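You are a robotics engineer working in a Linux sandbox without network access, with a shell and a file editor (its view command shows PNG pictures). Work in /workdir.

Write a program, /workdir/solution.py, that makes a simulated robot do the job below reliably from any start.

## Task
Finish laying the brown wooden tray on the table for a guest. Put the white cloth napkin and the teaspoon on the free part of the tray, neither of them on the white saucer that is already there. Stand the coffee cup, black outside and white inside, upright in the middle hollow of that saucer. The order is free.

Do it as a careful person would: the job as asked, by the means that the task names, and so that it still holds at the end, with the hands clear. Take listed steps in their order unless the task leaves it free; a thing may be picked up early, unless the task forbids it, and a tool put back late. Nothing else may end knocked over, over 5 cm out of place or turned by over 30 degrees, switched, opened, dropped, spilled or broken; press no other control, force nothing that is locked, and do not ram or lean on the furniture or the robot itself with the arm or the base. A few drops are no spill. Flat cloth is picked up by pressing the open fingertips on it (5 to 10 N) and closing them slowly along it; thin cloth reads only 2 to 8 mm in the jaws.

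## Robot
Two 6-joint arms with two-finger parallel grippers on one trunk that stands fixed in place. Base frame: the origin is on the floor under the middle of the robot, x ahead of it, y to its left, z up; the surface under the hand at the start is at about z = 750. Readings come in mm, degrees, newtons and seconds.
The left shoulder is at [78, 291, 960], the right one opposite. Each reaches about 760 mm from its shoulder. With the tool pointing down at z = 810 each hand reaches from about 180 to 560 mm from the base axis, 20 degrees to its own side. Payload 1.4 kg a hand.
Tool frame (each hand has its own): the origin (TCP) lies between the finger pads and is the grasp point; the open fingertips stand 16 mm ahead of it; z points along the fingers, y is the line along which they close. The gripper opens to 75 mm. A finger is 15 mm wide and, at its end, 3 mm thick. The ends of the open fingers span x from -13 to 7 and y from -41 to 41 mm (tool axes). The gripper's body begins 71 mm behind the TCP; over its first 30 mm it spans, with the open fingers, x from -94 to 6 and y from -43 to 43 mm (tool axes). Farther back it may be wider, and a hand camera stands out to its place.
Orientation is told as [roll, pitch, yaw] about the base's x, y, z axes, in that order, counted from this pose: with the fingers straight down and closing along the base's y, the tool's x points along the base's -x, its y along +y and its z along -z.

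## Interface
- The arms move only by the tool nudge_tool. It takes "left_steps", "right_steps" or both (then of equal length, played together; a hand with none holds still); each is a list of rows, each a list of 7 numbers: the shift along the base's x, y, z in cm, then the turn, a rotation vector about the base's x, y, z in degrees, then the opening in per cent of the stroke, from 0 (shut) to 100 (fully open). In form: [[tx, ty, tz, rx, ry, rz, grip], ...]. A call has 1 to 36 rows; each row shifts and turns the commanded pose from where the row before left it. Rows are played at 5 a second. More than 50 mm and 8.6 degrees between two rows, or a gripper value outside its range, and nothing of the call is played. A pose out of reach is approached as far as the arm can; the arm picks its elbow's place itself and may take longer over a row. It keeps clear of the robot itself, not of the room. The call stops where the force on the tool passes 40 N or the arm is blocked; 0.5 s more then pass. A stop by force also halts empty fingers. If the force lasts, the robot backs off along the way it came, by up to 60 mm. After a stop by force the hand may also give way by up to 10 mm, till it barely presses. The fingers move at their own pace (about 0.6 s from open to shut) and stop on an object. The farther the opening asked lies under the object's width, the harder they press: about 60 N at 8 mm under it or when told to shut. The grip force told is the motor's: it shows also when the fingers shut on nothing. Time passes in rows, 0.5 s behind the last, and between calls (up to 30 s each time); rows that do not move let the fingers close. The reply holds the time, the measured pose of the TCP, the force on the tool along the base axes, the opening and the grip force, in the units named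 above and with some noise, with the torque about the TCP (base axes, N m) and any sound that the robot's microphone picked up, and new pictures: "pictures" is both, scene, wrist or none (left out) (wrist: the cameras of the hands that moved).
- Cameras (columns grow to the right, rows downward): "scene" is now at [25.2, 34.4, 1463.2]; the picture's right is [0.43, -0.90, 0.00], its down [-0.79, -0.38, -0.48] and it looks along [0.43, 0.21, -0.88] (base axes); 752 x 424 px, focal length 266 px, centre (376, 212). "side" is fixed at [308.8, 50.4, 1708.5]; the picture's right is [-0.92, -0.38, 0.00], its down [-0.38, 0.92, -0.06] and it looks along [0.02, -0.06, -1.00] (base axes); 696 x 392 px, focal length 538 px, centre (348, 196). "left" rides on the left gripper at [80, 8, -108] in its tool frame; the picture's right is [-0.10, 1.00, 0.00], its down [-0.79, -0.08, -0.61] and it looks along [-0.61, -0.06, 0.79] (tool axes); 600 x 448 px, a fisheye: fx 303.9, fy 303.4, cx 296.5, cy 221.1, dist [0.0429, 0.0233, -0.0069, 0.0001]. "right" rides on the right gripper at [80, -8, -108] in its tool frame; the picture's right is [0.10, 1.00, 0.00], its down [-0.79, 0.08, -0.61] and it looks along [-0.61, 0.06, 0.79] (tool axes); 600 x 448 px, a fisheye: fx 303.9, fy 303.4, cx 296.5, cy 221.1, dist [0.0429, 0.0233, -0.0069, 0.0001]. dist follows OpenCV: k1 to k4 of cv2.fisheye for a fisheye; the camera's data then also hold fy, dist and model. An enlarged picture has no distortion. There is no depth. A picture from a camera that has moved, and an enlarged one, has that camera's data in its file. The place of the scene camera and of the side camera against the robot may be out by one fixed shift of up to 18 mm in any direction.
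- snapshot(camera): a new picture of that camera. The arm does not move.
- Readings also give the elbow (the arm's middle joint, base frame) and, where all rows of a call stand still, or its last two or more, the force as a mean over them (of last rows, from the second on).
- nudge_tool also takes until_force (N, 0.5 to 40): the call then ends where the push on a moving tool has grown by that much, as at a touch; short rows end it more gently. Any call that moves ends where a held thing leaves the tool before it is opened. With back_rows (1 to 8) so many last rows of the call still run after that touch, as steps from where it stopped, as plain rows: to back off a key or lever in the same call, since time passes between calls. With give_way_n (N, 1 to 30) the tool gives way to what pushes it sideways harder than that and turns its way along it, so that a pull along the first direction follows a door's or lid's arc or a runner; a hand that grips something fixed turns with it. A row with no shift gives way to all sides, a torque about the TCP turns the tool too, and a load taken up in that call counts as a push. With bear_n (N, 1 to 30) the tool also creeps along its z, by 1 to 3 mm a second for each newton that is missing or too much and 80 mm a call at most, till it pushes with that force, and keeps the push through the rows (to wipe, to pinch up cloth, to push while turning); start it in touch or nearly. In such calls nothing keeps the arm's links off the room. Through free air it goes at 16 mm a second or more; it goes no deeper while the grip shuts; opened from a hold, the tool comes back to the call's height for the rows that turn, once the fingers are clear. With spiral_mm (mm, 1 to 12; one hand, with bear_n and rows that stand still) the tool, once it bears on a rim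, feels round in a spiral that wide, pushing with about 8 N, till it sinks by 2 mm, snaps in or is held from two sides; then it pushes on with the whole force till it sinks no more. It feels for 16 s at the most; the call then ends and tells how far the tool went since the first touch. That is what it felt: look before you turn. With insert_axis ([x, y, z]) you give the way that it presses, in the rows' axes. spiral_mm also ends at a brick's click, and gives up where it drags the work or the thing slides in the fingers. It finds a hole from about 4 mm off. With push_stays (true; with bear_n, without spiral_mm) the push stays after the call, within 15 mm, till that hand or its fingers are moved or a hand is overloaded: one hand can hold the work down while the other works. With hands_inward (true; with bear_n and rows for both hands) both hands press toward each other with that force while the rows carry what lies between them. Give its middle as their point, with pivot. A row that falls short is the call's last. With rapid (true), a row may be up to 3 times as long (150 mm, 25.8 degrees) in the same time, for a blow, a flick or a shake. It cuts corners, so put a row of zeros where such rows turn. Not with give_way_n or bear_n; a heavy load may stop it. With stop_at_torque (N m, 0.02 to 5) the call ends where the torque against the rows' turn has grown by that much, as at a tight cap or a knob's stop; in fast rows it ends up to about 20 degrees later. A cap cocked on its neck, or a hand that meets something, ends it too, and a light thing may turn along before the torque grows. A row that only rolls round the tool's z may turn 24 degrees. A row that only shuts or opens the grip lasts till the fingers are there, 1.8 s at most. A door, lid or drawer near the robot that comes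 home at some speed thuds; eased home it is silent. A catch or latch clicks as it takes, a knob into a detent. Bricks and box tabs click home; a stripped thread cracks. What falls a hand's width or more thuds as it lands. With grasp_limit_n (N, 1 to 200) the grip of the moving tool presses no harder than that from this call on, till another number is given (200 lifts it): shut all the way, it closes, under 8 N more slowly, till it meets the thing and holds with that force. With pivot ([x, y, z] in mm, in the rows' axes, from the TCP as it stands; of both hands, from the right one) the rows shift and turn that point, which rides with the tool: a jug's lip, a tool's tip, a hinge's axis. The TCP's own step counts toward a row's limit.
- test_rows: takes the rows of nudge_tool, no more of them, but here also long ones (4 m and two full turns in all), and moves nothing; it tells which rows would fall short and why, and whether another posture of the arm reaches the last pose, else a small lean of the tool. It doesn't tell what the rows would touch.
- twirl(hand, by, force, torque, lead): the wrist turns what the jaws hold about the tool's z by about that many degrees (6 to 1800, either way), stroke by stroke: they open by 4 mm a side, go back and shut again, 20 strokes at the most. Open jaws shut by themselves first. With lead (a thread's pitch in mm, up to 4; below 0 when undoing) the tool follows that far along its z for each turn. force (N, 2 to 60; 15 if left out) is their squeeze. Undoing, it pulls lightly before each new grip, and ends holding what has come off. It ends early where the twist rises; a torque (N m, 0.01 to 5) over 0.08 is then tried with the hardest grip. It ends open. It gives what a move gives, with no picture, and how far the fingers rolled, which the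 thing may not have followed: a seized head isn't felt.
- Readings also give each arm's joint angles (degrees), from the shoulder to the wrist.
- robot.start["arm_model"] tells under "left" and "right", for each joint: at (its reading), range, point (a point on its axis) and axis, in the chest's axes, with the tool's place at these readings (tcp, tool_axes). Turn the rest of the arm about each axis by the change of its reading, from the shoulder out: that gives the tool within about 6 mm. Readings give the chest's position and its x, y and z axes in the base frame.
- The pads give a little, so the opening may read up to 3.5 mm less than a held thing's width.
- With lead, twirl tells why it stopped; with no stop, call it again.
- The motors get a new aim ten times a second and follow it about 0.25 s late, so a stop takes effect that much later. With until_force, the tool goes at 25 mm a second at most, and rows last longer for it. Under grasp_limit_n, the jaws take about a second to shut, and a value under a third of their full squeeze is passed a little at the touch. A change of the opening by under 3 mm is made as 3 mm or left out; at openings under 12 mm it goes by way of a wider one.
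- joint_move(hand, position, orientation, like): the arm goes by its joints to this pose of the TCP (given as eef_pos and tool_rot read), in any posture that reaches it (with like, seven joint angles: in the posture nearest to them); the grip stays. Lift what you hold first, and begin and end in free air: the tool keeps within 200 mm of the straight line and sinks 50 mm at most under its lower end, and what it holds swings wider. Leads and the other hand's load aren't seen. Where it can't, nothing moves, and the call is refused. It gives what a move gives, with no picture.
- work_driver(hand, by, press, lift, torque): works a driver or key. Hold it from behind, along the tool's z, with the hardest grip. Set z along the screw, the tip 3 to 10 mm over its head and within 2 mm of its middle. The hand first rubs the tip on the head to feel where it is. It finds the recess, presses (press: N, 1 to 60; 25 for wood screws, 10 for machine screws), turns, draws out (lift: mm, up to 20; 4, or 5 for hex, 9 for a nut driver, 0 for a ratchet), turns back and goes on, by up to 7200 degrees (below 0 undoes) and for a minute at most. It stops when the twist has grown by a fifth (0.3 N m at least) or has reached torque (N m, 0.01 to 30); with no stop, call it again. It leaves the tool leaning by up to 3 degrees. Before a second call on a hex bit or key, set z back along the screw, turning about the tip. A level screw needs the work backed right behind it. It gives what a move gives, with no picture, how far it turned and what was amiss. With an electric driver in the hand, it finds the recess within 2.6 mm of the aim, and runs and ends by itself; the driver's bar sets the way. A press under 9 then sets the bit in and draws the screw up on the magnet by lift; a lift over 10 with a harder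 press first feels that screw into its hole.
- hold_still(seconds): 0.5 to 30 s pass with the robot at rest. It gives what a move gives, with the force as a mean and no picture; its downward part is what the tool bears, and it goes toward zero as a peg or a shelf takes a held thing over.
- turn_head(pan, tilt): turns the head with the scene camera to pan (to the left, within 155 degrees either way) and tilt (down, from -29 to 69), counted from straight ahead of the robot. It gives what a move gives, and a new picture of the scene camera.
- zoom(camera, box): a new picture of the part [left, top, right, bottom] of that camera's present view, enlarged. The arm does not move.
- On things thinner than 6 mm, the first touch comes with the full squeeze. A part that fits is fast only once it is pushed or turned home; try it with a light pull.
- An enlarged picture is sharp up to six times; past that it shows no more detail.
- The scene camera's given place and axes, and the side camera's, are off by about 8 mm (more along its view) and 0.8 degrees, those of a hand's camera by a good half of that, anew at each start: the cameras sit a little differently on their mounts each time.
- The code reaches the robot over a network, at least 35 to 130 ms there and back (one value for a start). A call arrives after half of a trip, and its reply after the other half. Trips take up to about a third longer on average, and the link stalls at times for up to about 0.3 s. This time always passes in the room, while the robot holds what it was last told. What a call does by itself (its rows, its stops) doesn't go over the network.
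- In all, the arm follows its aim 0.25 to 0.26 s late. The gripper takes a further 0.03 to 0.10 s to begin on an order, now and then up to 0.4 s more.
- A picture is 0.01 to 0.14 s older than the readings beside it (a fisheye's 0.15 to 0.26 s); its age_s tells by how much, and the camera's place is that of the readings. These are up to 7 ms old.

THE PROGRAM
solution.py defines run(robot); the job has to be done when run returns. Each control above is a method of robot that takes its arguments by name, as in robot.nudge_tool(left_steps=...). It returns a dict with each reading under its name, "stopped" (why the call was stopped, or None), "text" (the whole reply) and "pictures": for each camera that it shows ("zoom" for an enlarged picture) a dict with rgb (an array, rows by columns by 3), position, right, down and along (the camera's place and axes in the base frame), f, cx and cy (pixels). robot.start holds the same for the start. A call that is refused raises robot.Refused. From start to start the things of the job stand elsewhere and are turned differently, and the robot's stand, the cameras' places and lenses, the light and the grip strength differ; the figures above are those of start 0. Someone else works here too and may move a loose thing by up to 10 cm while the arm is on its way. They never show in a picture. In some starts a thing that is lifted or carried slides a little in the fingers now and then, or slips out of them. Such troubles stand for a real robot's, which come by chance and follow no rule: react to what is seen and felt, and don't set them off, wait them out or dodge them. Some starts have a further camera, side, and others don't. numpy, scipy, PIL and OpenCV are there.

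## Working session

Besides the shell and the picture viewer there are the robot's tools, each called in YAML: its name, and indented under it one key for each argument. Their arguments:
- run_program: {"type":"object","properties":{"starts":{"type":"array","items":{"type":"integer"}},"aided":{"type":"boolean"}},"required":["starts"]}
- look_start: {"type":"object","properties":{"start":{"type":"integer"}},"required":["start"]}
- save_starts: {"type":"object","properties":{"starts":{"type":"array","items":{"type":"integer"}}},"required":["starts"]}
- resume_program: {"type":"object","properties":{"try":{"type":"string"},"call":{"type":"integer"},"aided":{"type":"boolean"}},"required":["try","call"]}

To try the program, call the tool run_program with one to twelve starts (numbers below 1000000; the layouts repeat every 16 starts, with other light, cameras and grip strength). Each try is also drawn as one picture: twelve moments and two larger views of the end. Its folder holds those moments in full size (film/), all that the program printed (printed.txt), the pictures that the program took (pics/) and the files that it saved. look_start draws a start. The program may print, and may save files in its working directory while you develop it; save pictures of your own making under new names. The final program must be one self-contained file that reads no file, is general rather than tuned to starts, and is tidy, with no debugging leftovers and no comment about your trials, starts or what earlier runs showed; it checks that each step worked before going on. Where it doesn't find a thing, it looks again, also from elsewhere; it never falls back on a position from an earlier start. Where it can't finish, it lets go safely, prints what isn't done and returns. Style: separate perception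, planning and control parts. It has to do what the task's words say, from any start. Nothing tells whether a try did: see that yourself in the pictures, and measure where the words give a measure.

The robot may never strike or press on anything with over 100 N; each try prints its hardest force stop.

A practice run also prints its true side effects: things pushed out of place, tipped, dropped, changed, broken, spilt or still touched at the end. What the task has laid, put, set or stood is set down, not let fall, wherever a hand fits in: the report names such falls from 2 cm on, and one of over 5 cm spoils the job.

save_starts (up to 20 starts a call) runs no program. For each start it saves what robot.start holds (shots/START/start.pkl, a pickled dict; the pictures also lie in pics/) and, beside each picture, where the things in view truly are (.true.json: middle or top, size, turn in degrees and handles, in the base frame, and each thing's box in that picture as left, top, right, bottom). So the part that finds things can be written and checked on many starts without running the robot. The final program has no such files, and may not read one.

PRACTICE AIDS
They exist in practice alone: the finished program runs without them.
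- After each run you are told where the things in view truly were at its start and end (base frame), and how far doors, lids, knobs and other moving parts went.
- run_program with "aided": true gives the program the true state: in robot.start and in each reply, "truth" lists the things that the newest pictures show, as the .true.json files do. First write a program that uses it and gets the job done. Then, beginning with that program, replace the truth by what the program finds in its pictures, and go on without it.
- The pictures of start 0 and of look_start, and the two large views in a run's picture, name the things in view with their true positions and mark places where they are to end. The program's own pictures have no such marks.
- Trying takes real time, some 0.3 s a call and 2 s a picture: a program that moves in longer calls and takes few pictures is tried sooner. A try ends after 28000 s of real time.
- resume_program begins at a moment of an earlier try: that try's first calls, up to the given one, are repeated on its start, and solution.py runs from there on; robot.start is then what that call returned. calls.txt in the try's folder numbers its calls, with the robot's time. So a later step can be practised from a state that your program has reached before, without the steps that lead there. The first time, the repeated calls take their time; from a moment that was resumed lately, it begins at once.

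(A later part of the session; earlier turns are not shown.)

```bash
cd /workdir && ls && wc -l src/* && cat src/1_geometry.py
```

```text
__pycache__
dev
pics
runs
shots
solution.py
src
src_v1
start0
  233 src/1_geometry.py
  543 src/2_perception.py
  286 src/3_planning.py
  402 src/4_control.py
 1464 total
"""Finish laying a tray: napkin and teaspoon on its free part, the cup in the saucer's hollow.

The head camera finds and measures the things. Each hand finds its own place by matching the
table's wood grain with the head's pictures, and looks once more just before it grasps.
Lengths are in mm and angles in degrees; places are in the base frame as the head sees it.
"""
import copy
import itertools
from dataclasses import dataclass, replace
from functools import cached_property

import cv2
import numpy as np
from scipy import fft, ndimage
from scipy.optimize import least_squares
from scipy.spatial import ConvexHull
from scipy.spatial.transform import Rotation

# ======================================================================================
# Geometry
# ======================================================================================

UP = np.array([0.0, 0.0, 1.0])
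length = np.linalg.norm


def turn(vector):
    """Rotation matrix of a rotation vector."""
    return cv2.Rodrigues(np.radians(np.asarray(vector, float)))[0]


def heading(angle):
    """Level unit vectors at these angles from the x axis."""
    angle = np.radians(angle)
    return np.stack([np.cos(angle), np.sin(angle), np.zeros_like(angle)], -1)


def bearing(vector):
    return np.degrees(np.arctan2(vector[1], vector[0]))


def wrap(angle, period=360):
    return (angle + period / 2) % period - period / 2


def span(reach, step):
    """Values from -reach to reach, zero among them, at most a step apart."""
    return np.linspace(-reach, reach, 2 * int(np.ceil(reach / step)) + 1)


def lattice(*values):
    return np.array(list(itertools.product(*values)), float)


def circle(radius, z, count=90):
    return radius * heading(np.arange(count) * 360 / count) + z * UP


def spaced(corners, count):
    """Evenly spaced points along a closed polygon."""
    loop = np.vstack([corners, corners[:1]])
    way = np.r_[0, np.cumsum(length(np.diff(loop, axis=0), axis=1))]
    at = np.arange(count) * way[-1] / count
    return np.column_stack([np.interp(at, way, column) for column in loop.T])


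def rounded_box(long, wide, radius, z, count=160):
    angles = np.arange(2.5, 360, 5)
    middles = np.sign(heading(angles)) * [long / 2 - radius, wide / 2 - radius, 0]
    return spaced(middles + radius * heading(angles) + z * UP, count)


def outward(loop):
    """Outward unit normals of closed flat curves."""
    along = np.roll(loop, -1, -2) - np.roll(loop, 1, -2)
    normal = np.stack([along[..., 1], -along[..., 0]], -1)
    sense = np.sign((normal * loop[..., :2]).sum((-1, -2), keepdims=True))
    return sense * normal / (length(normal, axis=-1, keepdims=True) + 1e-9)


class Pose:
    """A place with three axes."""

    def __init__(self, pos, axes=np.eye(3)):
        self.pos = np.array(pos, float)
        self.axes = axes

    def __matmul__(self, other):
        return Pose(self.place(other.pos), self.axes @ other.axes)

    def place(self, points):
        return self.pos + np.asarray(points) @ self.axes.T

    def inverse(self):
        return Pose(-self.pos @ self.axes, self.axes.T)

    def moved(self, shift=(0, 0, 0), spin=(0, 0, 0), about=None):
        about = self.pos if about is None else about
        rotation = turn(spin)
        return Pose(about + rotation @ (self.pos - about) + shift, rotation @ self.axes)

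    def raised(self, height):
        return Pose(self.pos + height * UP, self.axes)

    def at_height(self, z):
        return Pose([*self.pos[:2], z], self.axes)

    def step_to(self, other):
        """The shift and the spin that take this pose to the other."""
        spin = Rotation.from_matrix(other.axes @ self.axes.T).as_rotvec(degrees=True)
        return other.pos - self.pos, spin

    def line_to(self, other, stride, swing):
        """Poses on the straight way to the other, at most a stride and a swing apart."""
        shift, spin = self.step_to(other)
        count = int(np.ceil(max(length(shift) / stride, length(spin) / swing, 1)))
        return [self.moved(shift * k / count, spin * k / count) for k in range(1, count + 1)]

    @property
    def yaw(self):
        return bearing(self.axes[:, 0])

    @property
    def tilt(self):
        return np.degrees(np.arccos(min(1.0, abs(self.axes[2, 2]))))


# ======================================================================================
# What is known beforehand: the shapes of the things and of the gripper
# ======================================================================================

@dataclass(frozen=True, eq=False)
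class Shape:
    """A kind of thing, in its own axes, with the middle of its foot as the origin."""
    name: str
    outline: np.ndarray     # the edge that shows best in pictures
    bead: float             # radius of that edge's rounding
    tone: str               # the tone in which the thing is lighter than its surroundings
    period: float           # turn after which the outline repeats; 0 if it is round
    body: np.ndarray        # points whose hull holds the whole thing
    wall: float = np.inf    # width of the rim of a hollow thing
    exact: bool = True      # whether the outline holds to a millimetre

    @cached_property
    def radius(self):
        return length(self.outline[:, :2], axis=1).max()


@dataclass(frozen=True, eq=False)
class Thing:
    """A shape at a place, with how well a picture showed it there (0 to 1)."""
    shape: Shape
    pose: Pose
    score: float = 0.0

    def moved(self, shift=(0, 0, 0), spin=(0, 0, 0)):
        return replace(self, pose=self.pose.moved(shift, spin))

    @property
    def pos(self):
        return self.pose.pos

    @cached_property
    def outline(self):
        return self.pose.place(self.shape.outline)

    @cached_property
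    def body(self):
        return self.pose.place(self.shape.body)

    @cached_property
    def sides(self):
        return ConvexHull(self.body[:, :2]).equations

    def distance(self, points):
        """How far the points lie outside the thing as seen from above; negative inside."""
        return (points[..., :2] @ self.sides[:, :2].T + self.sides[:, 2]).max(-1)

    def clearance(self, points):
        """The least room between the points and the thing, beside it or above it."""
        outside = self.distance(points)
        beside = np.maximum(outside, -outside - self.shape.wall)
        return np.maximum(beside, points[..., 2] - self.body[:, 2].max()).min()


def spoon_outline():
    """The teaspoon's edge; x runs from the handle's end to the bowl's tip."""
    side = np.array([[-70, 2, 2], [-67, 4, 2.5], [-55, 4.5, 4], [-20, 3.4, 9], [15, 2, 13.5],
                     [21, 2.5, 13], [25, 7, 11.5], [31, 11.5, 11], [39, 14, 11], [46, 14.5, 11],
                     [55, 12.5, 11], [63, 8.5, 11], [69, 3, 11]])
    return spaced(np.vstack([side * [1, -1, 1], side[::-1]]), 80)


def cloth_shape(outline):
    """The napkin with this outline; the narrower it lies, the higher its ridge stands."""
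    ridge = np.clip(NAPKIN_SIDE - np.ptp(outline[:, :2], axis=0).min(), 6, 30)
    return Shape("napkin", outline, 0, "pale", 360, np.vstack([outline, outline + ridge * UP]),
                 exact=False)


TABLE = 750.0               # height of the table's top
TRAY_FLOOR = 4.0            # above the tray's foot
HOLLOW = 7.0                # above the saucer's foot
NAPKIN_SIDE = 110.0         # as it lies folded
CUP_HEIGHT = 69.0
CUP_WALL = 49.0             # radius of the middle of the cup's wall under the rim
HANDLE = np.array([[62, 0, 58], [70, 0, 57], [76, 0, 52], [78, 0, 44], [73, 0, 34.0]])
BOWL = np.vstack([circle(52, CUP_HEIGHT, 24), circle(48, 32, 24), circle(26, 0, 24)])

TRAY = Shape("tray", rounded_box(305.2, 221.6, 30.7, 12.5), 1.0, "red", 180,
             np.vstack([rounded_box(306, 222, 30, z, 60) for z in (0, 15)]), wall=14)
SAUCER = Shape("saucer", circle(76.9, 22.3), 2.0, "white", 0,
               np.vstack([circle(78.5, 23, 36), circle(45, 0, 36)]))
CUP = Shape("cup", circle(50, 66.8), 2.5, "white", 0,
            np.vstack([BOWL, HANDLE + [4, 6, 0], HANDLE + [4, -6, 0]]))
SPOON = Shape("spoon", spoon_outline(), 0, "pale", 360,
              np.vstack([spoon_outline(), spoon_outline() * [1, 1, 0]]))

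STROKE = 75.0               # the gripper's widest opening
TIP = 16.0                  # how far the fingertips stand ahead of the TCP
FINGERS_DOWN = np.diag([-1.0, 1.0, -1.0])


def gripper_parts(opening):
    """Points of the gripper's convex parts in the tool's axes: the two fingers come first."""
    sections = [(TIP, -6, 3.5), (4, -15, 5), (-8, -23, 7), (-28, -37, 14), (-52, -60, 29)]
    finger = np.array([[x, opening / 2 + y, z] for z, back, thick in sections
                       for x in (back, 7) for y in (0, thick)])
    return [finger, finger * [1, -1, 1],
            lattice((-94, -45, 8), (-45, 0, 45), (-62, -101)),
            lattice((-90, 0), (-35, 35), (-101, -190)),
            lattice((8, 50, 85), (-14, 14), (-112, -128)),
            lattice((66, 100), (-24, 24), (-96, -134))]
```

```bash
cd /workdir && cat src/2_perception.py
```

```text
# ======================================================================================
# Perception
# ======================================================================================

AREA = np.array([[130.0, -470.0], [870.0, 470.0]])      # the part of the table that is searched
CELL = 2.5                  # size of a cell in its plan view
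FAINT = 0.12                # a step in tone that just counts as an edge
SURE, LIKELY = 0.62, 0.45   # scores that end a search, and that are still believed


def sample(image, pixels):
    pixels = np.asarray(pixels, np.float32)
    return cv2.remap(image, pixels[..., 0], pixels[..., 1], cv2.INTER_LINEAR,
                     borderMode=cv2.BORDER_REPLICATE)


def smooth(image, blur):
    return cv2.GaussianBlur(image, (0, 0), blur)


def slopes(image, blur):
    """The image's gradient, squashed so that any clear edge has the length 1."""
    slope = np.dstack(np.gradient(smooth(image, blur))[::-1]) * 2.5 * blur
    return (slope / np.hypot(length(slope, axis=2, keepdims=True), FAINT)).astype(np.float32)


class View:
    """A picture with its camera. Its tones are logarithms, so the exposure doesn't matter."""

    def __init__(self, picture):
        axes = np.column_stack([picture["right"], picture["down"], picture["along"]])
        self.pose = Pose(picture["position"], Rotation.from_matrix(axes).as_matrix())
        self.focal = np.array([picture["f"], picture.get("fy", picture["f"])], float)
        self.centre = np.array([picture["cx"], picture["cy"]], float) - 0.5
        self.fisheye = picture["dist"] if picture.get("model") == "fisheye" else None
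        red, green, blue = cv2.split(np.log(np.asarray(picture["rgb"], np.float32) + 10))
        self.tones = {"grey": green, "red": red - green, "pale": blue - red,
                      "white": 1.5 * blue - red}
        self.clear = np.pad(np.ones(np.subtract(red.shape, 6), np.uint8), 3)

    def seen_from(self, pose):
        view = copy.copy(self)
        view.pose = pose
        return view

    def without(self, solids, margin):
        """The same view with the pixels round these convex solids left out."""
        view = copy.copy(self)
        view.clear = self.clear.copy()
        for points in solids:
            hull = cv2.convexHull(np.int32(np.clip(self.project(points), -5000, 5000)))
            cv2.fillConvexPoly(view.clear, hull, 0)
            cv2.polylines(view.clear, [hull], True, 0, 2 * margin + 1)
        return view

    def project(self, points):
        local = (points - self.pose.pos) @ self.pose.axes
        if self.fisheye is None:
            return self.centre + self.focal * local[..., :2] / np.maximum(local[..., 2:], 1e-3)
        aside = length(local[..., :2], axis=-1, keepdims=True) + 1e-9
        angle = np.arctan2(aside, local[..., 2:])
        bent = angle * np.polyval([*self.fisheye[::-1], 1], np.minimum(angle, 1.5) ** 2)
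        return self.centre + self.focal * local[..., :2] * bent / aside

    def scale(self, points):
        """Pixels to the mm at these points."""
        rays = points - self.pose.pos
        depth = rays @ self.pose.axes[:, 2] if self.fisheye is None else length(rays, axis=-1)
        return self.focal[0] / np.maximum(depth, 1)

    def shows(self, pixels):
        return sample(self.clear, pixels) > 0

    def silhouette(self, outline, bead):
        """Where the outer side of a rounded edge shows, with its outward normals."""
        pixels = self.project(outline)
        normals = outward(pixels)
        width = bead * self.scale(outline)[..., None]
        if self.fisheye is None:
            slant = ((pixels - self.centre) / self.focal * normals).sum(-1, keepdims=True)
            width = width * np.hypot(1, slant)
        return pixels + width * normals, normals


# ---- Outlines of known shapes ----------------------------------------------------------

def settle(view, thing, reach, swing=0.0):
    """The thing slid and turned on its support to where the picture shows its edge best."""
    shape = thing.shape
    for blur in (2.5, 1.2, 0.7) if shape.exact else (2.5,):
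        slope = slopes(view.tones[shape.tone], max(1.0, blur * view.scale(thing.pos)))
        shifts = lattice(span(reach, blur), span(reach, blur), [0])
        twist = np.degrees(blur / shape.radius)
        trials = []
        for yaw in span(swing if shape.period else 0, twist):
            turned = thing.moved(spin=yaw * UP)
            pixels, normals = view.silhouette(turned.outline + shifts[:, None], shape.bead)
            seen = view.shows(pixels)
            support = -((sample(slope, pixels) * normals).sum(-1) * seen).sum(1)
            scores = support / np.maximum(seen.sum(1), 0.4 * len(shape.outline))
            trials.append(replace(turned.moved(shifts[scores.argmax()]), score=scores.max()))
        thing = max(trials, key=lambda trial: trial.score)
        reach, swing = blur, twist
    return thing


def trace(view, thing, reach):
    """The edge pixels nearest to the thing's outline, their normals, and which are usable."""
    pixels, normals = view.silhouette(thing.outline, thing.shape.bead)
    offsets = span(np.ceil(reach * view.scale(thing.pos)) + 3, 0.5)
    across = pixels[:, None] + normals[:, None] * offsets[:, None]
    along = (normals[:, ::-1] * [-1, 1])[:, None]
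    tone = view.tones[thing.shape.tone]
    profile = np.mean([sample(tone, across + side * along) for side in (-1.5, 0, 1.5)], axis=0)
    fall = -5 * ndimage.gaussian_filter1d(profile, 2.0, axis=1, order=1)
    peak = (fall * np.exp(-0.6 * (offsets / offsets[-1]) ** 2)).argmax(1).clip(1, len(offsets) - 2)
    before, top, after = (fall[np.arange(len(peak)), peak + k] for k in (-1, 0, 1))
    between = np.clip(0.5 * (before - after) / np.minimum(before - 2 * top + after, -1e-6), -1, 1)
    edge = pixels + normals * (offsets[peak] + 0.5 * between)[:, None]
    return edge, normals, (top > FAINT / 2) & view.shows(edge[None])[0]


def tamed(errors, scale):
    """Errors with the large ones shrunk, for a least-squares fit that ignores outliers."""
    return np.sign(errors) * scale * np.sqrt(np.log1p((errors / scale) ** 2))


def fit_edges(arrange, spread, reaches=(6, 3, 1.5)):
    """Fit the values for which arrange(values), pairs of view and thing, match the pictures.

    The spread tells how far from zero each value is expected. Also gives the share of the
    visible edge that fits.
    """
    def misses(values):
        parts = []
        for (view, thing), (edge, normals, usable) in zip(arrange(values), traces):
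            pixels, _ = view.silhouette(thing.outline, thing.shape.bead)
            parts.append((((pixels - edge) * normals).sum(1) / view.scale(thing.outline))[usable])
        return np.concatenate(parts)

    values = np.zeros(len(spread))
    for reach in reaches:
        traces = [trace(view, thing, reach) for view, thing in arrange(values)]
        values = least_squares(lambda x: np.r_[tamed(misses(x), reach / 4), x / spread], values).x
    visible = sum(max(view.shows(view.project(thing.outline)[None]).sum(), 0.4 * len(thing.outline))
                  for view, thing in arrange(values))
    return values, (abs(misses(values)) < 0.8).sum() / visible


def measure_cup(views, cup, rise, lean):
    """The cup fitted to its rim; its height may change by about rise and its tilt by lean."""
    def placed(values):
        tipped = cup.pose.moved(spin=[*values[3:], 0], about=cup.outline.mean(0))
        return replace(cup, pose=tipped.moved(values[:3]))

    values, share = fit_edges(lambda values: [(view, placed(values)) for view in views],
                              [10, 10, rise, lean, lean])
    return replace(placed(values), score=share)


def find_cup(views, guess, reach, rise):
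    """The cup within reach of a guess, however it leans."""
    middle = guess.outline.mean(0)
    found = []
    for lean in ([0, 0, 0], [8, 0, 0], [-8, 0, 0], [0, 8, 0], [0, -8, 0]):
        cup = replace(guess, pose=guess.pose.moved(spin=lean, about=middle))
        weights, pull = np.diag([1e-3, 1e-3, rise ** -2.0]), np.zeros(3)
        for view in views:
            seen = settle(view, cup, reach)
            ray = seen.outline.mean(0) - view.pose.pos
            across = (np.eye(3) - np.outer(ray, ray) / (ray @ ray)) * (seen.score > 0.3)
            weights, pull = weights + across, pull + across @ (seen.pos - cup.pos)
        found.append(measure_cup(views, cup.moved(np.linalg.solve(weights, pull)), rise, 6))
        if found[-1].score > 0.75:
            break
    return max(found, key=lambda cup: cup.score)


def find_handle(view, cup):
    """The cup turned so that its x axis points at the dark handle."""
    view = view.without([cup.pose.place(BOWL)], 2)
    yaws = np.arange(0, 360, 4)
    pixels = view.project(np.array([cup.moved(spin=yaw * UP).pose.place(HANDLE) for yaw in yaws]))
    seen = view.shows(pixels)
    dark = sample(smooth(view.tones["pale"] - view.tones["grey"], 1.5), pixels)
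    beside = np.maximum(np.roll(dark, 5, axis=0), np.roll(dark, -5, axis=0))
    evidence = (np.clip(dark - beside, 0, 0.6) * seen).sum(1)
    yaw = yaws[evidence.argmax()]
    if evidence.max() < 0.4:
        yaw = bearing(view.pose.pos - cup.pos) - cup.pose.yaw
    return cup.moved(spin=yaw * UP)


# ---- Searching the whole table ---------------------------------------------------------

def table_points(cell, z):
    x, y = np.meshgrid(*(np.arange(low, high, cell) for low, high in AREA.T))
    return np.dstack([x, y, np.full_like(x, z)])


def plan_view(views, tone, cell, z, treat=lambda image, seen: image):
    """One picture of a level plane from above, each part from the view that shows it best."""
    points = table_points(cell, z)
    whole, best = None, np.zeros(points.shape[:2])
    for view in views:
        pixels = view.project(points)
        seen = view.shows(pixels)
        if not seen.any():
            continue
        scale = view.scale(points)
        blur = max(0.3, 0.4 * cell * np.median(scale[seen]) - 0.2)
        part = treat(sample(smooth(view.tones[tone], blur), pixels), seen)
        merit = np.minimum(cv2.distanceTransform(np.uint8(seen), cv2.DIST_L2, 3), 10) * scale
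        whole = np.zeros_like(part) if whole is None else whole
        whole[merit > best] = part[merit > best]
        best = np.maximum(best, merit)
    return whole, best > 0


def scan(views, shape):
    """The three likeliest places of a shape on the table."""
    z = TABLE + shape.outline[:, 2].mean()
    slope, _ = plan_view(views, shape.tone, CELL, z, lambda image, seen: slopes(image, 1.0))
    rows, columns = slope.shape[:2]
    size = [fft.next_fast_len(n + int(shape.radius / CELL)) for n in (rows, columns)]
    spectrum = fft.fft2(slope[..., 0] + 1j * slope[..., 1], size)
    spots, inward = shape.outline[:, :2] @ [1, 1j] / CELL, -outward(shape.outline) @ [1, 1j]
    scores, yaws = np.zeros((2, rows, columns))
    for yaw in np.arange(0, shape.period or 1, np.degrees(5 / shape.radius)):
        twist = np.exp(1j * np.radians(yaw))
        pattern = np.zeros(size, np.complex64)
        cells = np.round(spots * twist)
        np.add.at(pattern, (cells.imag.astype(int), cells.real.astype(int)), inward * twist)
        match = fft.ifft2(spectrum * fft.fft2(pattern).conj()).real[:rows, :columns] / len(spots)
        yaws[match > scores] = yaw
        scores = np.maximum(scores, match)
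    points, found = table_points(CELL, TABLE), []
    for _ in range(3):
        at = np.unravel_index(scores.argmax(), scores.shape)
        found.append(Thing(shape, Pose(points[at], turn(yaws[at] * UP)), scores[at]))
        scores[length(points - points[at], axis=2) < 30] = 0
    return found


def find_cloths(views):
    """Up to three white patches of about a folded napkin's size, the likeliest first."""
    pale, seen = plan_view(views, "pale", CELL, TABLE + 5)
    slope, pale = slopes(pale, 1.0), smooth(pale, 0.7)
    disc = cv2.getStructuringElement(cv2.MORPH_ELLIPSE, (7, 7))
    found = []
    for level in np.linspace(*np.percentile(pale[seen], [5, 99.5]), 24):
        white = cv2.morphologyEx(np.uint8(seen & (pale > level)), cv2.MORPH_OPEN, disc)
        for contour in cv2.findContours(white, cv2.RETR_LIST, cv2.CHAIN_APPROX_NONE)[0]:
            area = -cv2.contourArea(contour, oriented=True)
            if area * CELL ** 2 < 2500:
                continue
            _, sides, yaw = cv2.minAreaRect(contour)
            misfit = np.hypot(max(sides) * CELL - NAPKIN_SIDE - 5,
                              (min(sides) * CELL - NAPKIN_SIDE + 5) / 1.5)
            solid = area / cv2.contourArea(cv2.convexHull(contour))
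            edge = spaced(contour[:, 0].astype(float), 80)
            sharp = -(sample(slope, edge[None])[0] * outward(edge)).sum(1).mean()
            outline = AREA[0] + CELL * (edge + 0.5 * outward(edge))
            pose = Pose([*outline.mean(0), TABLE], turn(yaw * UP))
            own = pose.inverse().place(np.insert(outline, 2, TABLE + 5, axis=1))
            found.append(Thing(cloth_shape(own), pose, sharp * solid / (1 + (misfit / 80) ** 2)))
    best = []
    for cloth in sorted(found, key=lambda cloth: -cloth.score):
        if all(length(cloth.pos - other.pos) > 40 for other in best):
            best.append(cloth)
    return best[:3]


# ---- Where a hand truly is -------------------------------------------------------------

def find_mount(view, tool, opening):
    """The hand camera's pose in the tool's axes, corrected by where it sees the fingertips."""
    mount = tool.inverse() @ view.pose
    view = view.seen_from(mount)
    corners = np.array([[-31, 0, -20], [-5.1, 0, TIP], [5.9, 0, TIP], [5.9, 3.5, TIP],
                        [6.7, 6.8, -8], [7.8, 13, -28]]) + [0, opening / 2, 0]
    starts = np.vstack([np.linspace(a, b, count + 2)[1:-1]
                        for a, b, count in zip(corners, corners[1:], (12, 5, 2, 10, 8))])
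    ways = np.repeat(np.diff(corners, axis=0), (12, 5, 2, 10, 8), axis=0) / 100
    points = np.vstack([starts, starts * [1, -1, 1]])
    along = view.project(points + np.vstack([ways, ways * [-1, 1, -1]])) - view.project(points)
    normals = along[:, ::-1] * [1, -1] / length(along, axis=1, keepdims=True)
    slope = slopes(view.tones["grey"] - 0.5 * view.tones["pale"], 1.5)
    shifts = lattice(span(14, 1), span(14, 1), span(18, 1.5))
    scores = (sample(slope, view.project(points - shifts[:, None])) * normals).sum(-1).mean(1)
    return mount.moved(shifts[scores.argmax()]) if scores.max() > LIKELY else mount


def grain(image, seen, cell=1):
    """The wood's pattern with brightness and contrast evened out."""
    weight = np.float32(seen)

    def mean(values, blur):
        return smooth(values * weight, blur / cell) / np.maximum(smooth(weight, blur / cell), 1e-3)

    detail = mean(image, max(0.9, 0.6 * cell)) - mean(image, 4)
    return weight * detail / np.sqrt(mean(detail ** 2, 5) + 0.006 ** 2)


def drifts(view, points, errors, pivot):
    """How far what the view puts at these points of the table moves with each pose error."""
    spins = Rotation.from_rotvec(errors[:, 3:], degrees=True).as_matrix()
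    eyes = pivot + spins @ (view.pose.pos - pivot) + errors[:, :3]
    rays = np.einsum("kij,nj->kni", spins, points - view.pose.pos)
    hits = eyes[:, None] + rays * (TABLE - eyes[:, None, 2:]) / np.minimum(rays[..., 2:], -1)
    return (hits - points)[..., :2]


class GrainMap:
    """The table's grain as the head sees it: a map on which a hand's camera is placed."""

    def __init__(self, views):
        fine, self.seen = plan_view(views, "grey", 1, TABLE, grain)
        self.maps = {1: fine, 2: smooth(fine, 1)[::2, ::2]}

    def locate(self, view, pivot):
        """The camera's true pose, or None if too little of the grain agrees on one."""
        pose = self.search(view, pivot)
        for reach in (8, 4, 3):
            if pose is not None:
                pose, agreeing, count = self.refine(view.seen_from(pose), pivot, reach)
        return pose if pose is not None and agreeing > max(25, 0.15 * count) else None

    def patches(self, view, cell, half, reach):
        """Middles of small patches of the view, and how well each fits the map if shifted."""
        points = table_points(cell, TABLE)
        rays, pixels = points - view.pose.pos, view.project(points)
        fine_enough = (rays ** 2).sum(-1) < -4 * view.focal[0] * rays[..., 2]
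        seen = view.shows(pixels) & fine_enough & (rays @ view.pose.axes[:, 2] > 0)
        pattern = grain(sample(view.tones["grey"], pixels), seen, cell)
        known = np.pad(self.maps[cell], reach)
        side = 2 * half + 1
        cover = cv2.blur(np.float32(seen & self.seen[::cell, ::cell]), (side, side))
        corners = half * np.argwhere(cover[half:-half:half, half:-half:half] > 0.85)
        fits = [cv2.matchTemplate(known[y:y + side + 2 * reach, x:x + side + 2 * reach],
                                  pattern[y:y + side, x:x + side], cv2.TM_CCORR) / side ** 2
                for y, x in corners]
        return points[tuple((corners + half).T)], np.array(fits)

    def search(self, view, pivot):
        """The best of many random errors of height and turn, each tried at all level shifts."""
        cell, reach, slide = 2, 30, 16
        points, fits = self.patches(view, cell, 10, reach)
        if len(points) < 8:
            return None
        side = 2 * slide + 1
        fits = np.pad(np.maximum(fits, 0) ** 2, [(0, 0), (side, side), (side, side)])
        windows = np.lib.stride_tricks.sliding_window_view(fits, (side, side), axis=(1, 2))
        random = np.random.default_rng(0)
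        leaders = np.zeros((1, 6))
        for count, width in ((1200, 1), (30, 0.35), (30, 0.15)):
            noise = random.normal(size=(len(leaders), count, 6)) * [0, 0, 8, 3.5, 3.5, 3.5]
            noise[:, 0] = 0
            errors = (leaders[:, None] + width * noise).reshape(-1, 6)
            cells = np.round(drifts(view, points, errors, pivot) / cell) + reach + slide + 1
            cells = cells.astype(int).clip(0, windows.shape[1] - 1)
            totals = np.array([windows[np.arange(len(points)), y, x].mean(0)
                               for x, y in cells.transpose(0, 2, 1)])
            ranking = np.argsort(-totals.max((1, 2)))[:10]
            leaders = errors[ranking]
        y, x = np.subtract(np.unravel_index(totals[ranking[0]].argmax(), (side, side)), slide)
        return view.pose.moved([cell * x, cell * y, leaders[0, 2]], leaders[0, 3:], pivot)

    def refine(self, view, pivot, reach):
        """A better pose from the patches' own best shifts, how many agree, and of how many."""
        points, fits = self.patches(view, 1, 12, reach)
        usable, shifts, weights = [], [], []
        for index, fit in enumerate(fits):
            y, x = np.unravel_index(fit[1:-1, 1:-1].argmax(), (2 * reach - 1,) * 2)
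            peak = fit[y:y + 3, x:x + 3].astype(float)
            skew = (peak[0, 2] + peak[2, 0] - peak[0, 0] - peak[2, 2]) / 4
            bends, ways = np.linalg.eigh([[peak[1] @ [-1, 2, -1], skew],
                                          [skew, peak[:, 1] @ [-1, 2, -1]]])
            if peak[1, 1] > 0.3 and bends[1] > 0:
                rise = np.array([peak[1, 2] - peak[1, 0], peak[2, 1] - peak[0, 1]]) / 2
                between = np.clip(ways @ (rise @ ways / np.maximum(bends, 0.02)), -1, 1)
                usable.append(index)
                shifts.append(between + [x + 1 - reach, y + 1 - reach])
                weights.append(peak[1, 1] * (ways * np.sqrt(np.maximum(bends, 1e-3) / 0.15)).T)
        if len(usable) < 8:
            return None, 0, len(points)
        shifts, weights = np.array(shifts), np.array(weights)

        def misses(error):
            moved = drifts(view, points[usable], error[None], pivot)[0]
            return np.einsum("nij,nj->ni", weights, moved - shifts)

        error = least_squares(lambda x: np.r_[tamed(misses(x).ravel(), reach / 10), x / 50],
                              np.zeros(6)).x
        agreeing = (length(misses(error), axis=1) < 0.5).sum()
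        return view.pose.moved(error[:3], error[3:], pivot), agreeing, len(points)


# ---- Keeping track of the table --------------------------------------------------------

class Camera:
    """A camera at rest that takes close-ups. The error is that of its given pose."""

    def __init__(self, robot, name, whole, error):
        self.robot, self.name, self.whole, self.error = robot, name, whole, error

    def corrected(self, view):
        return view.seen_from(view.pose.moved(self.error[:3], self.error[3:]))

    @property
    def view(self):
        return self.corrected(self.whole)

    def look_at(self, point, radius):
        pixels = self.view.project(circle(radius, 0, 16) + point)
        size = np.array(self.whole.clear.shape[::-1])
        low = np.clip(pixels.min(0), 0, size - 24)
        high = np.clip(pixels.max(0), low + 24, size)
        reply = self.robot.zoom(camera=self.name, box=[int(value) for value in (*low, *high)])
        return self.corrected(View(reply["pictures"]["zoom"]))


class Head(Camera):
    """The head camera. It is turned to the table once and then only zooms."""

    def __init__(self, robot):
        whole = View(robot.turn_head(pan=0, tilt=58)["pictures"]["scene"])
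        super().__init__(robot, "scene", whole, np.zeros(6))

    def look_over(self, tiles):
        """The whole area, and close-ups of it in so many tiles each way."""
        middle = np.append(AREA.mean(0) - [20, 0], TABLE)
        offsets = np.linspace(-1, 1, 2 * tiles + 1)[1::2]
        return [self.look_at(middle, 400)] + [self.look_at(middle + offset, 420 / tiles)
                                              for offset in lattice(300 * offsets, 380 * offsets, [0])]

    def calibrate(self, views, things):
        """Correct the camera's height and lean, so that known things show in their true shapes."""
        def arrange(values):
            error, moves = values[:3], values[3:].reshape(-1, 3)
            placed = [thing.moved([x, y, 0], yaw * UP) for thing, (x, y, yaw) in zip(things, moves)]
            return [(view.seen_from(view.pose.moved(error[0] * UP, [*error[1:], 0])), thing)
                    for view in views for thing in placed]

        values, _ = fit_edges(arrange, [10, 1, 1] + [40, 40, 3] * len(things), (8, 4, 2))
        self.error[2:5] += values[:3]


def best_view(views, thing):
    return max(views, key=lambda view: view.shows(view.project(thing.outline)[None]).mean() ** 4
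               * view.scale(thing.pos))


class Scout:
    """Finds the things and keeps the scene: each found thing under its name."""

    SHAPES = {"tray": TRAY, "saucer": SAUCER, "cup": CUP, "spoon": SPOON, "napkin": None}

    def __init__(self, robot, look_from_hands):
        self.head = Head(robot)
        self.looks = [lambda: self.head.look_over(2), lambda: self.head.look_over(3), look_from_hands]
        self.scene = {}
        self.doubts = []        # things that the head found where a hand then saw none
        views = self.head.look_over(2)
        marks = []
        for shape in (TRAY, SAUCER, CUP):
            guess = self.stood(scan(views, shape)[0])
            marks.append(settle(best_view(views, guess), guess, 8, 3))
        self.head.calibrate(views, [mark for mark in marks if mark.score > LIKELY])
        views = [self.head.corrected(view) for view in views]
        self.survey({0: views})
        self.grain = GrainMap([self.bare(view, 4) for view in views])
        self.ground = [thing.body[thing.body[:, 2] < TABLE + 6] for thing in self.scene.values()]

    def bare(self, view, margin, names=("saucer", "cup", "spoon", "napkin")):
        """The view without these things."""
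        return view.without([self.scene[name].body for name in names if name in self.scene], margin)

    def stood(self, thing):
        """The thing upright on whatever lies under its middle."""
        tray, saucer = self.scene.get("tray"), self.scene.get("saucer")
        level = TABLE
        if thing.shape is SAUCER or thing.shape is not TRAY and tray and tray.distance(thing.pos) < 0:
            level += TRAY_FLOOR
        if thing.shape in (CUP, SPOON) and saucer and saucer.distance(thing.pos) < -25:
            level = saucer.pos[2] + HOLLOW
        return replace(thing, pose=Pose([*thing.pos[:2], level], turn(thing.pose.yaw * UP)))

    def doubted(self, thing):
        return any(other.shape.name == thing.shape.name and length(other.pos - thing.pos) < 10
                   for other in self.doubts)

    def survey(self, taken=None):
        """Find all things anew: where they were last, then with ever more thorough looks."""
        taken = dict(taken or {})
        earlier, self.scene = self.scene, {}
        for name, shape in self.SHAPES.items():
            found = [self.inspect(earlier[name])] if name in earlier else []
            for stage, look in enumerate(self.looks):
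                if self.merit(found) > (LIKELY if stage else SURE):
                    break
                views = taken[stage] = taken.get(stage) or look()
                for guess in scan(views, shape) if shape else self.cloths(views):
                    found.append(self.inspect(guess, views if stage == 2 else None))
                    if self.merit(found) > SURE:
                        break
            found = [thing for thing in found if thing.score > LIKELY]
            if found:
                self.scene[name] = max(found, key=lambda thing: self.merit([thing]))

    def merit(self, things):
        return max([thing.score * (0.75 if self.doubted(thing) else 1) for thing in things] + [0])

    def cloths(self, views):
        return find_cloths([self.bare(view, 2, ("saucer", "cup", "spoon")) for view in views])

    def inspect(self, guess, views=None):
        """Measure the thing near a guess, in one of the views or else in a close-up."""
        guess = self.stood(guess)
        shape = guess.shape
        view = best_view(views, guess) if views else self.head.look_at(
            guess.outline.mean(0), shape.radius + 45)
        if not shape.exact:
            near = [cloth for cloth in self.cloths([view]) if length(cloth.pos - guess.pos) < 60]
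            return self.stood(near[0]) if near else replace(guess, score=0)
        if shape is CUP:
            return find_handle(view, find_cup([view], guess, 24, 0.5))
        return settle(view, guess, 15, 6)

    def track_cup(self, guess, watcher, solids):
        """A held cup and the saucer under it, as the head and a second camera see them."""
        saucer = self.scene["saucer"]
        middle = (guess.outline.mean(0) + saucer.outline.mean(0)) / 2
        first, second = (camera.look_at(middle, 115).without(solids, 6)
                         for camera in (self.head, watcher))
        saucer = settle(first.without([guess.body], 4), saucer, 8)
        mark = settle(second.without([guess.body], 4), saucer, 20)
        views = [first]
        if mark.score > SURE:
            views.append(second.seen_from(second.pose.moved(saucer.pos - mark.pos)))
        return find_cup(views, guess, 30, 5), saucer
```

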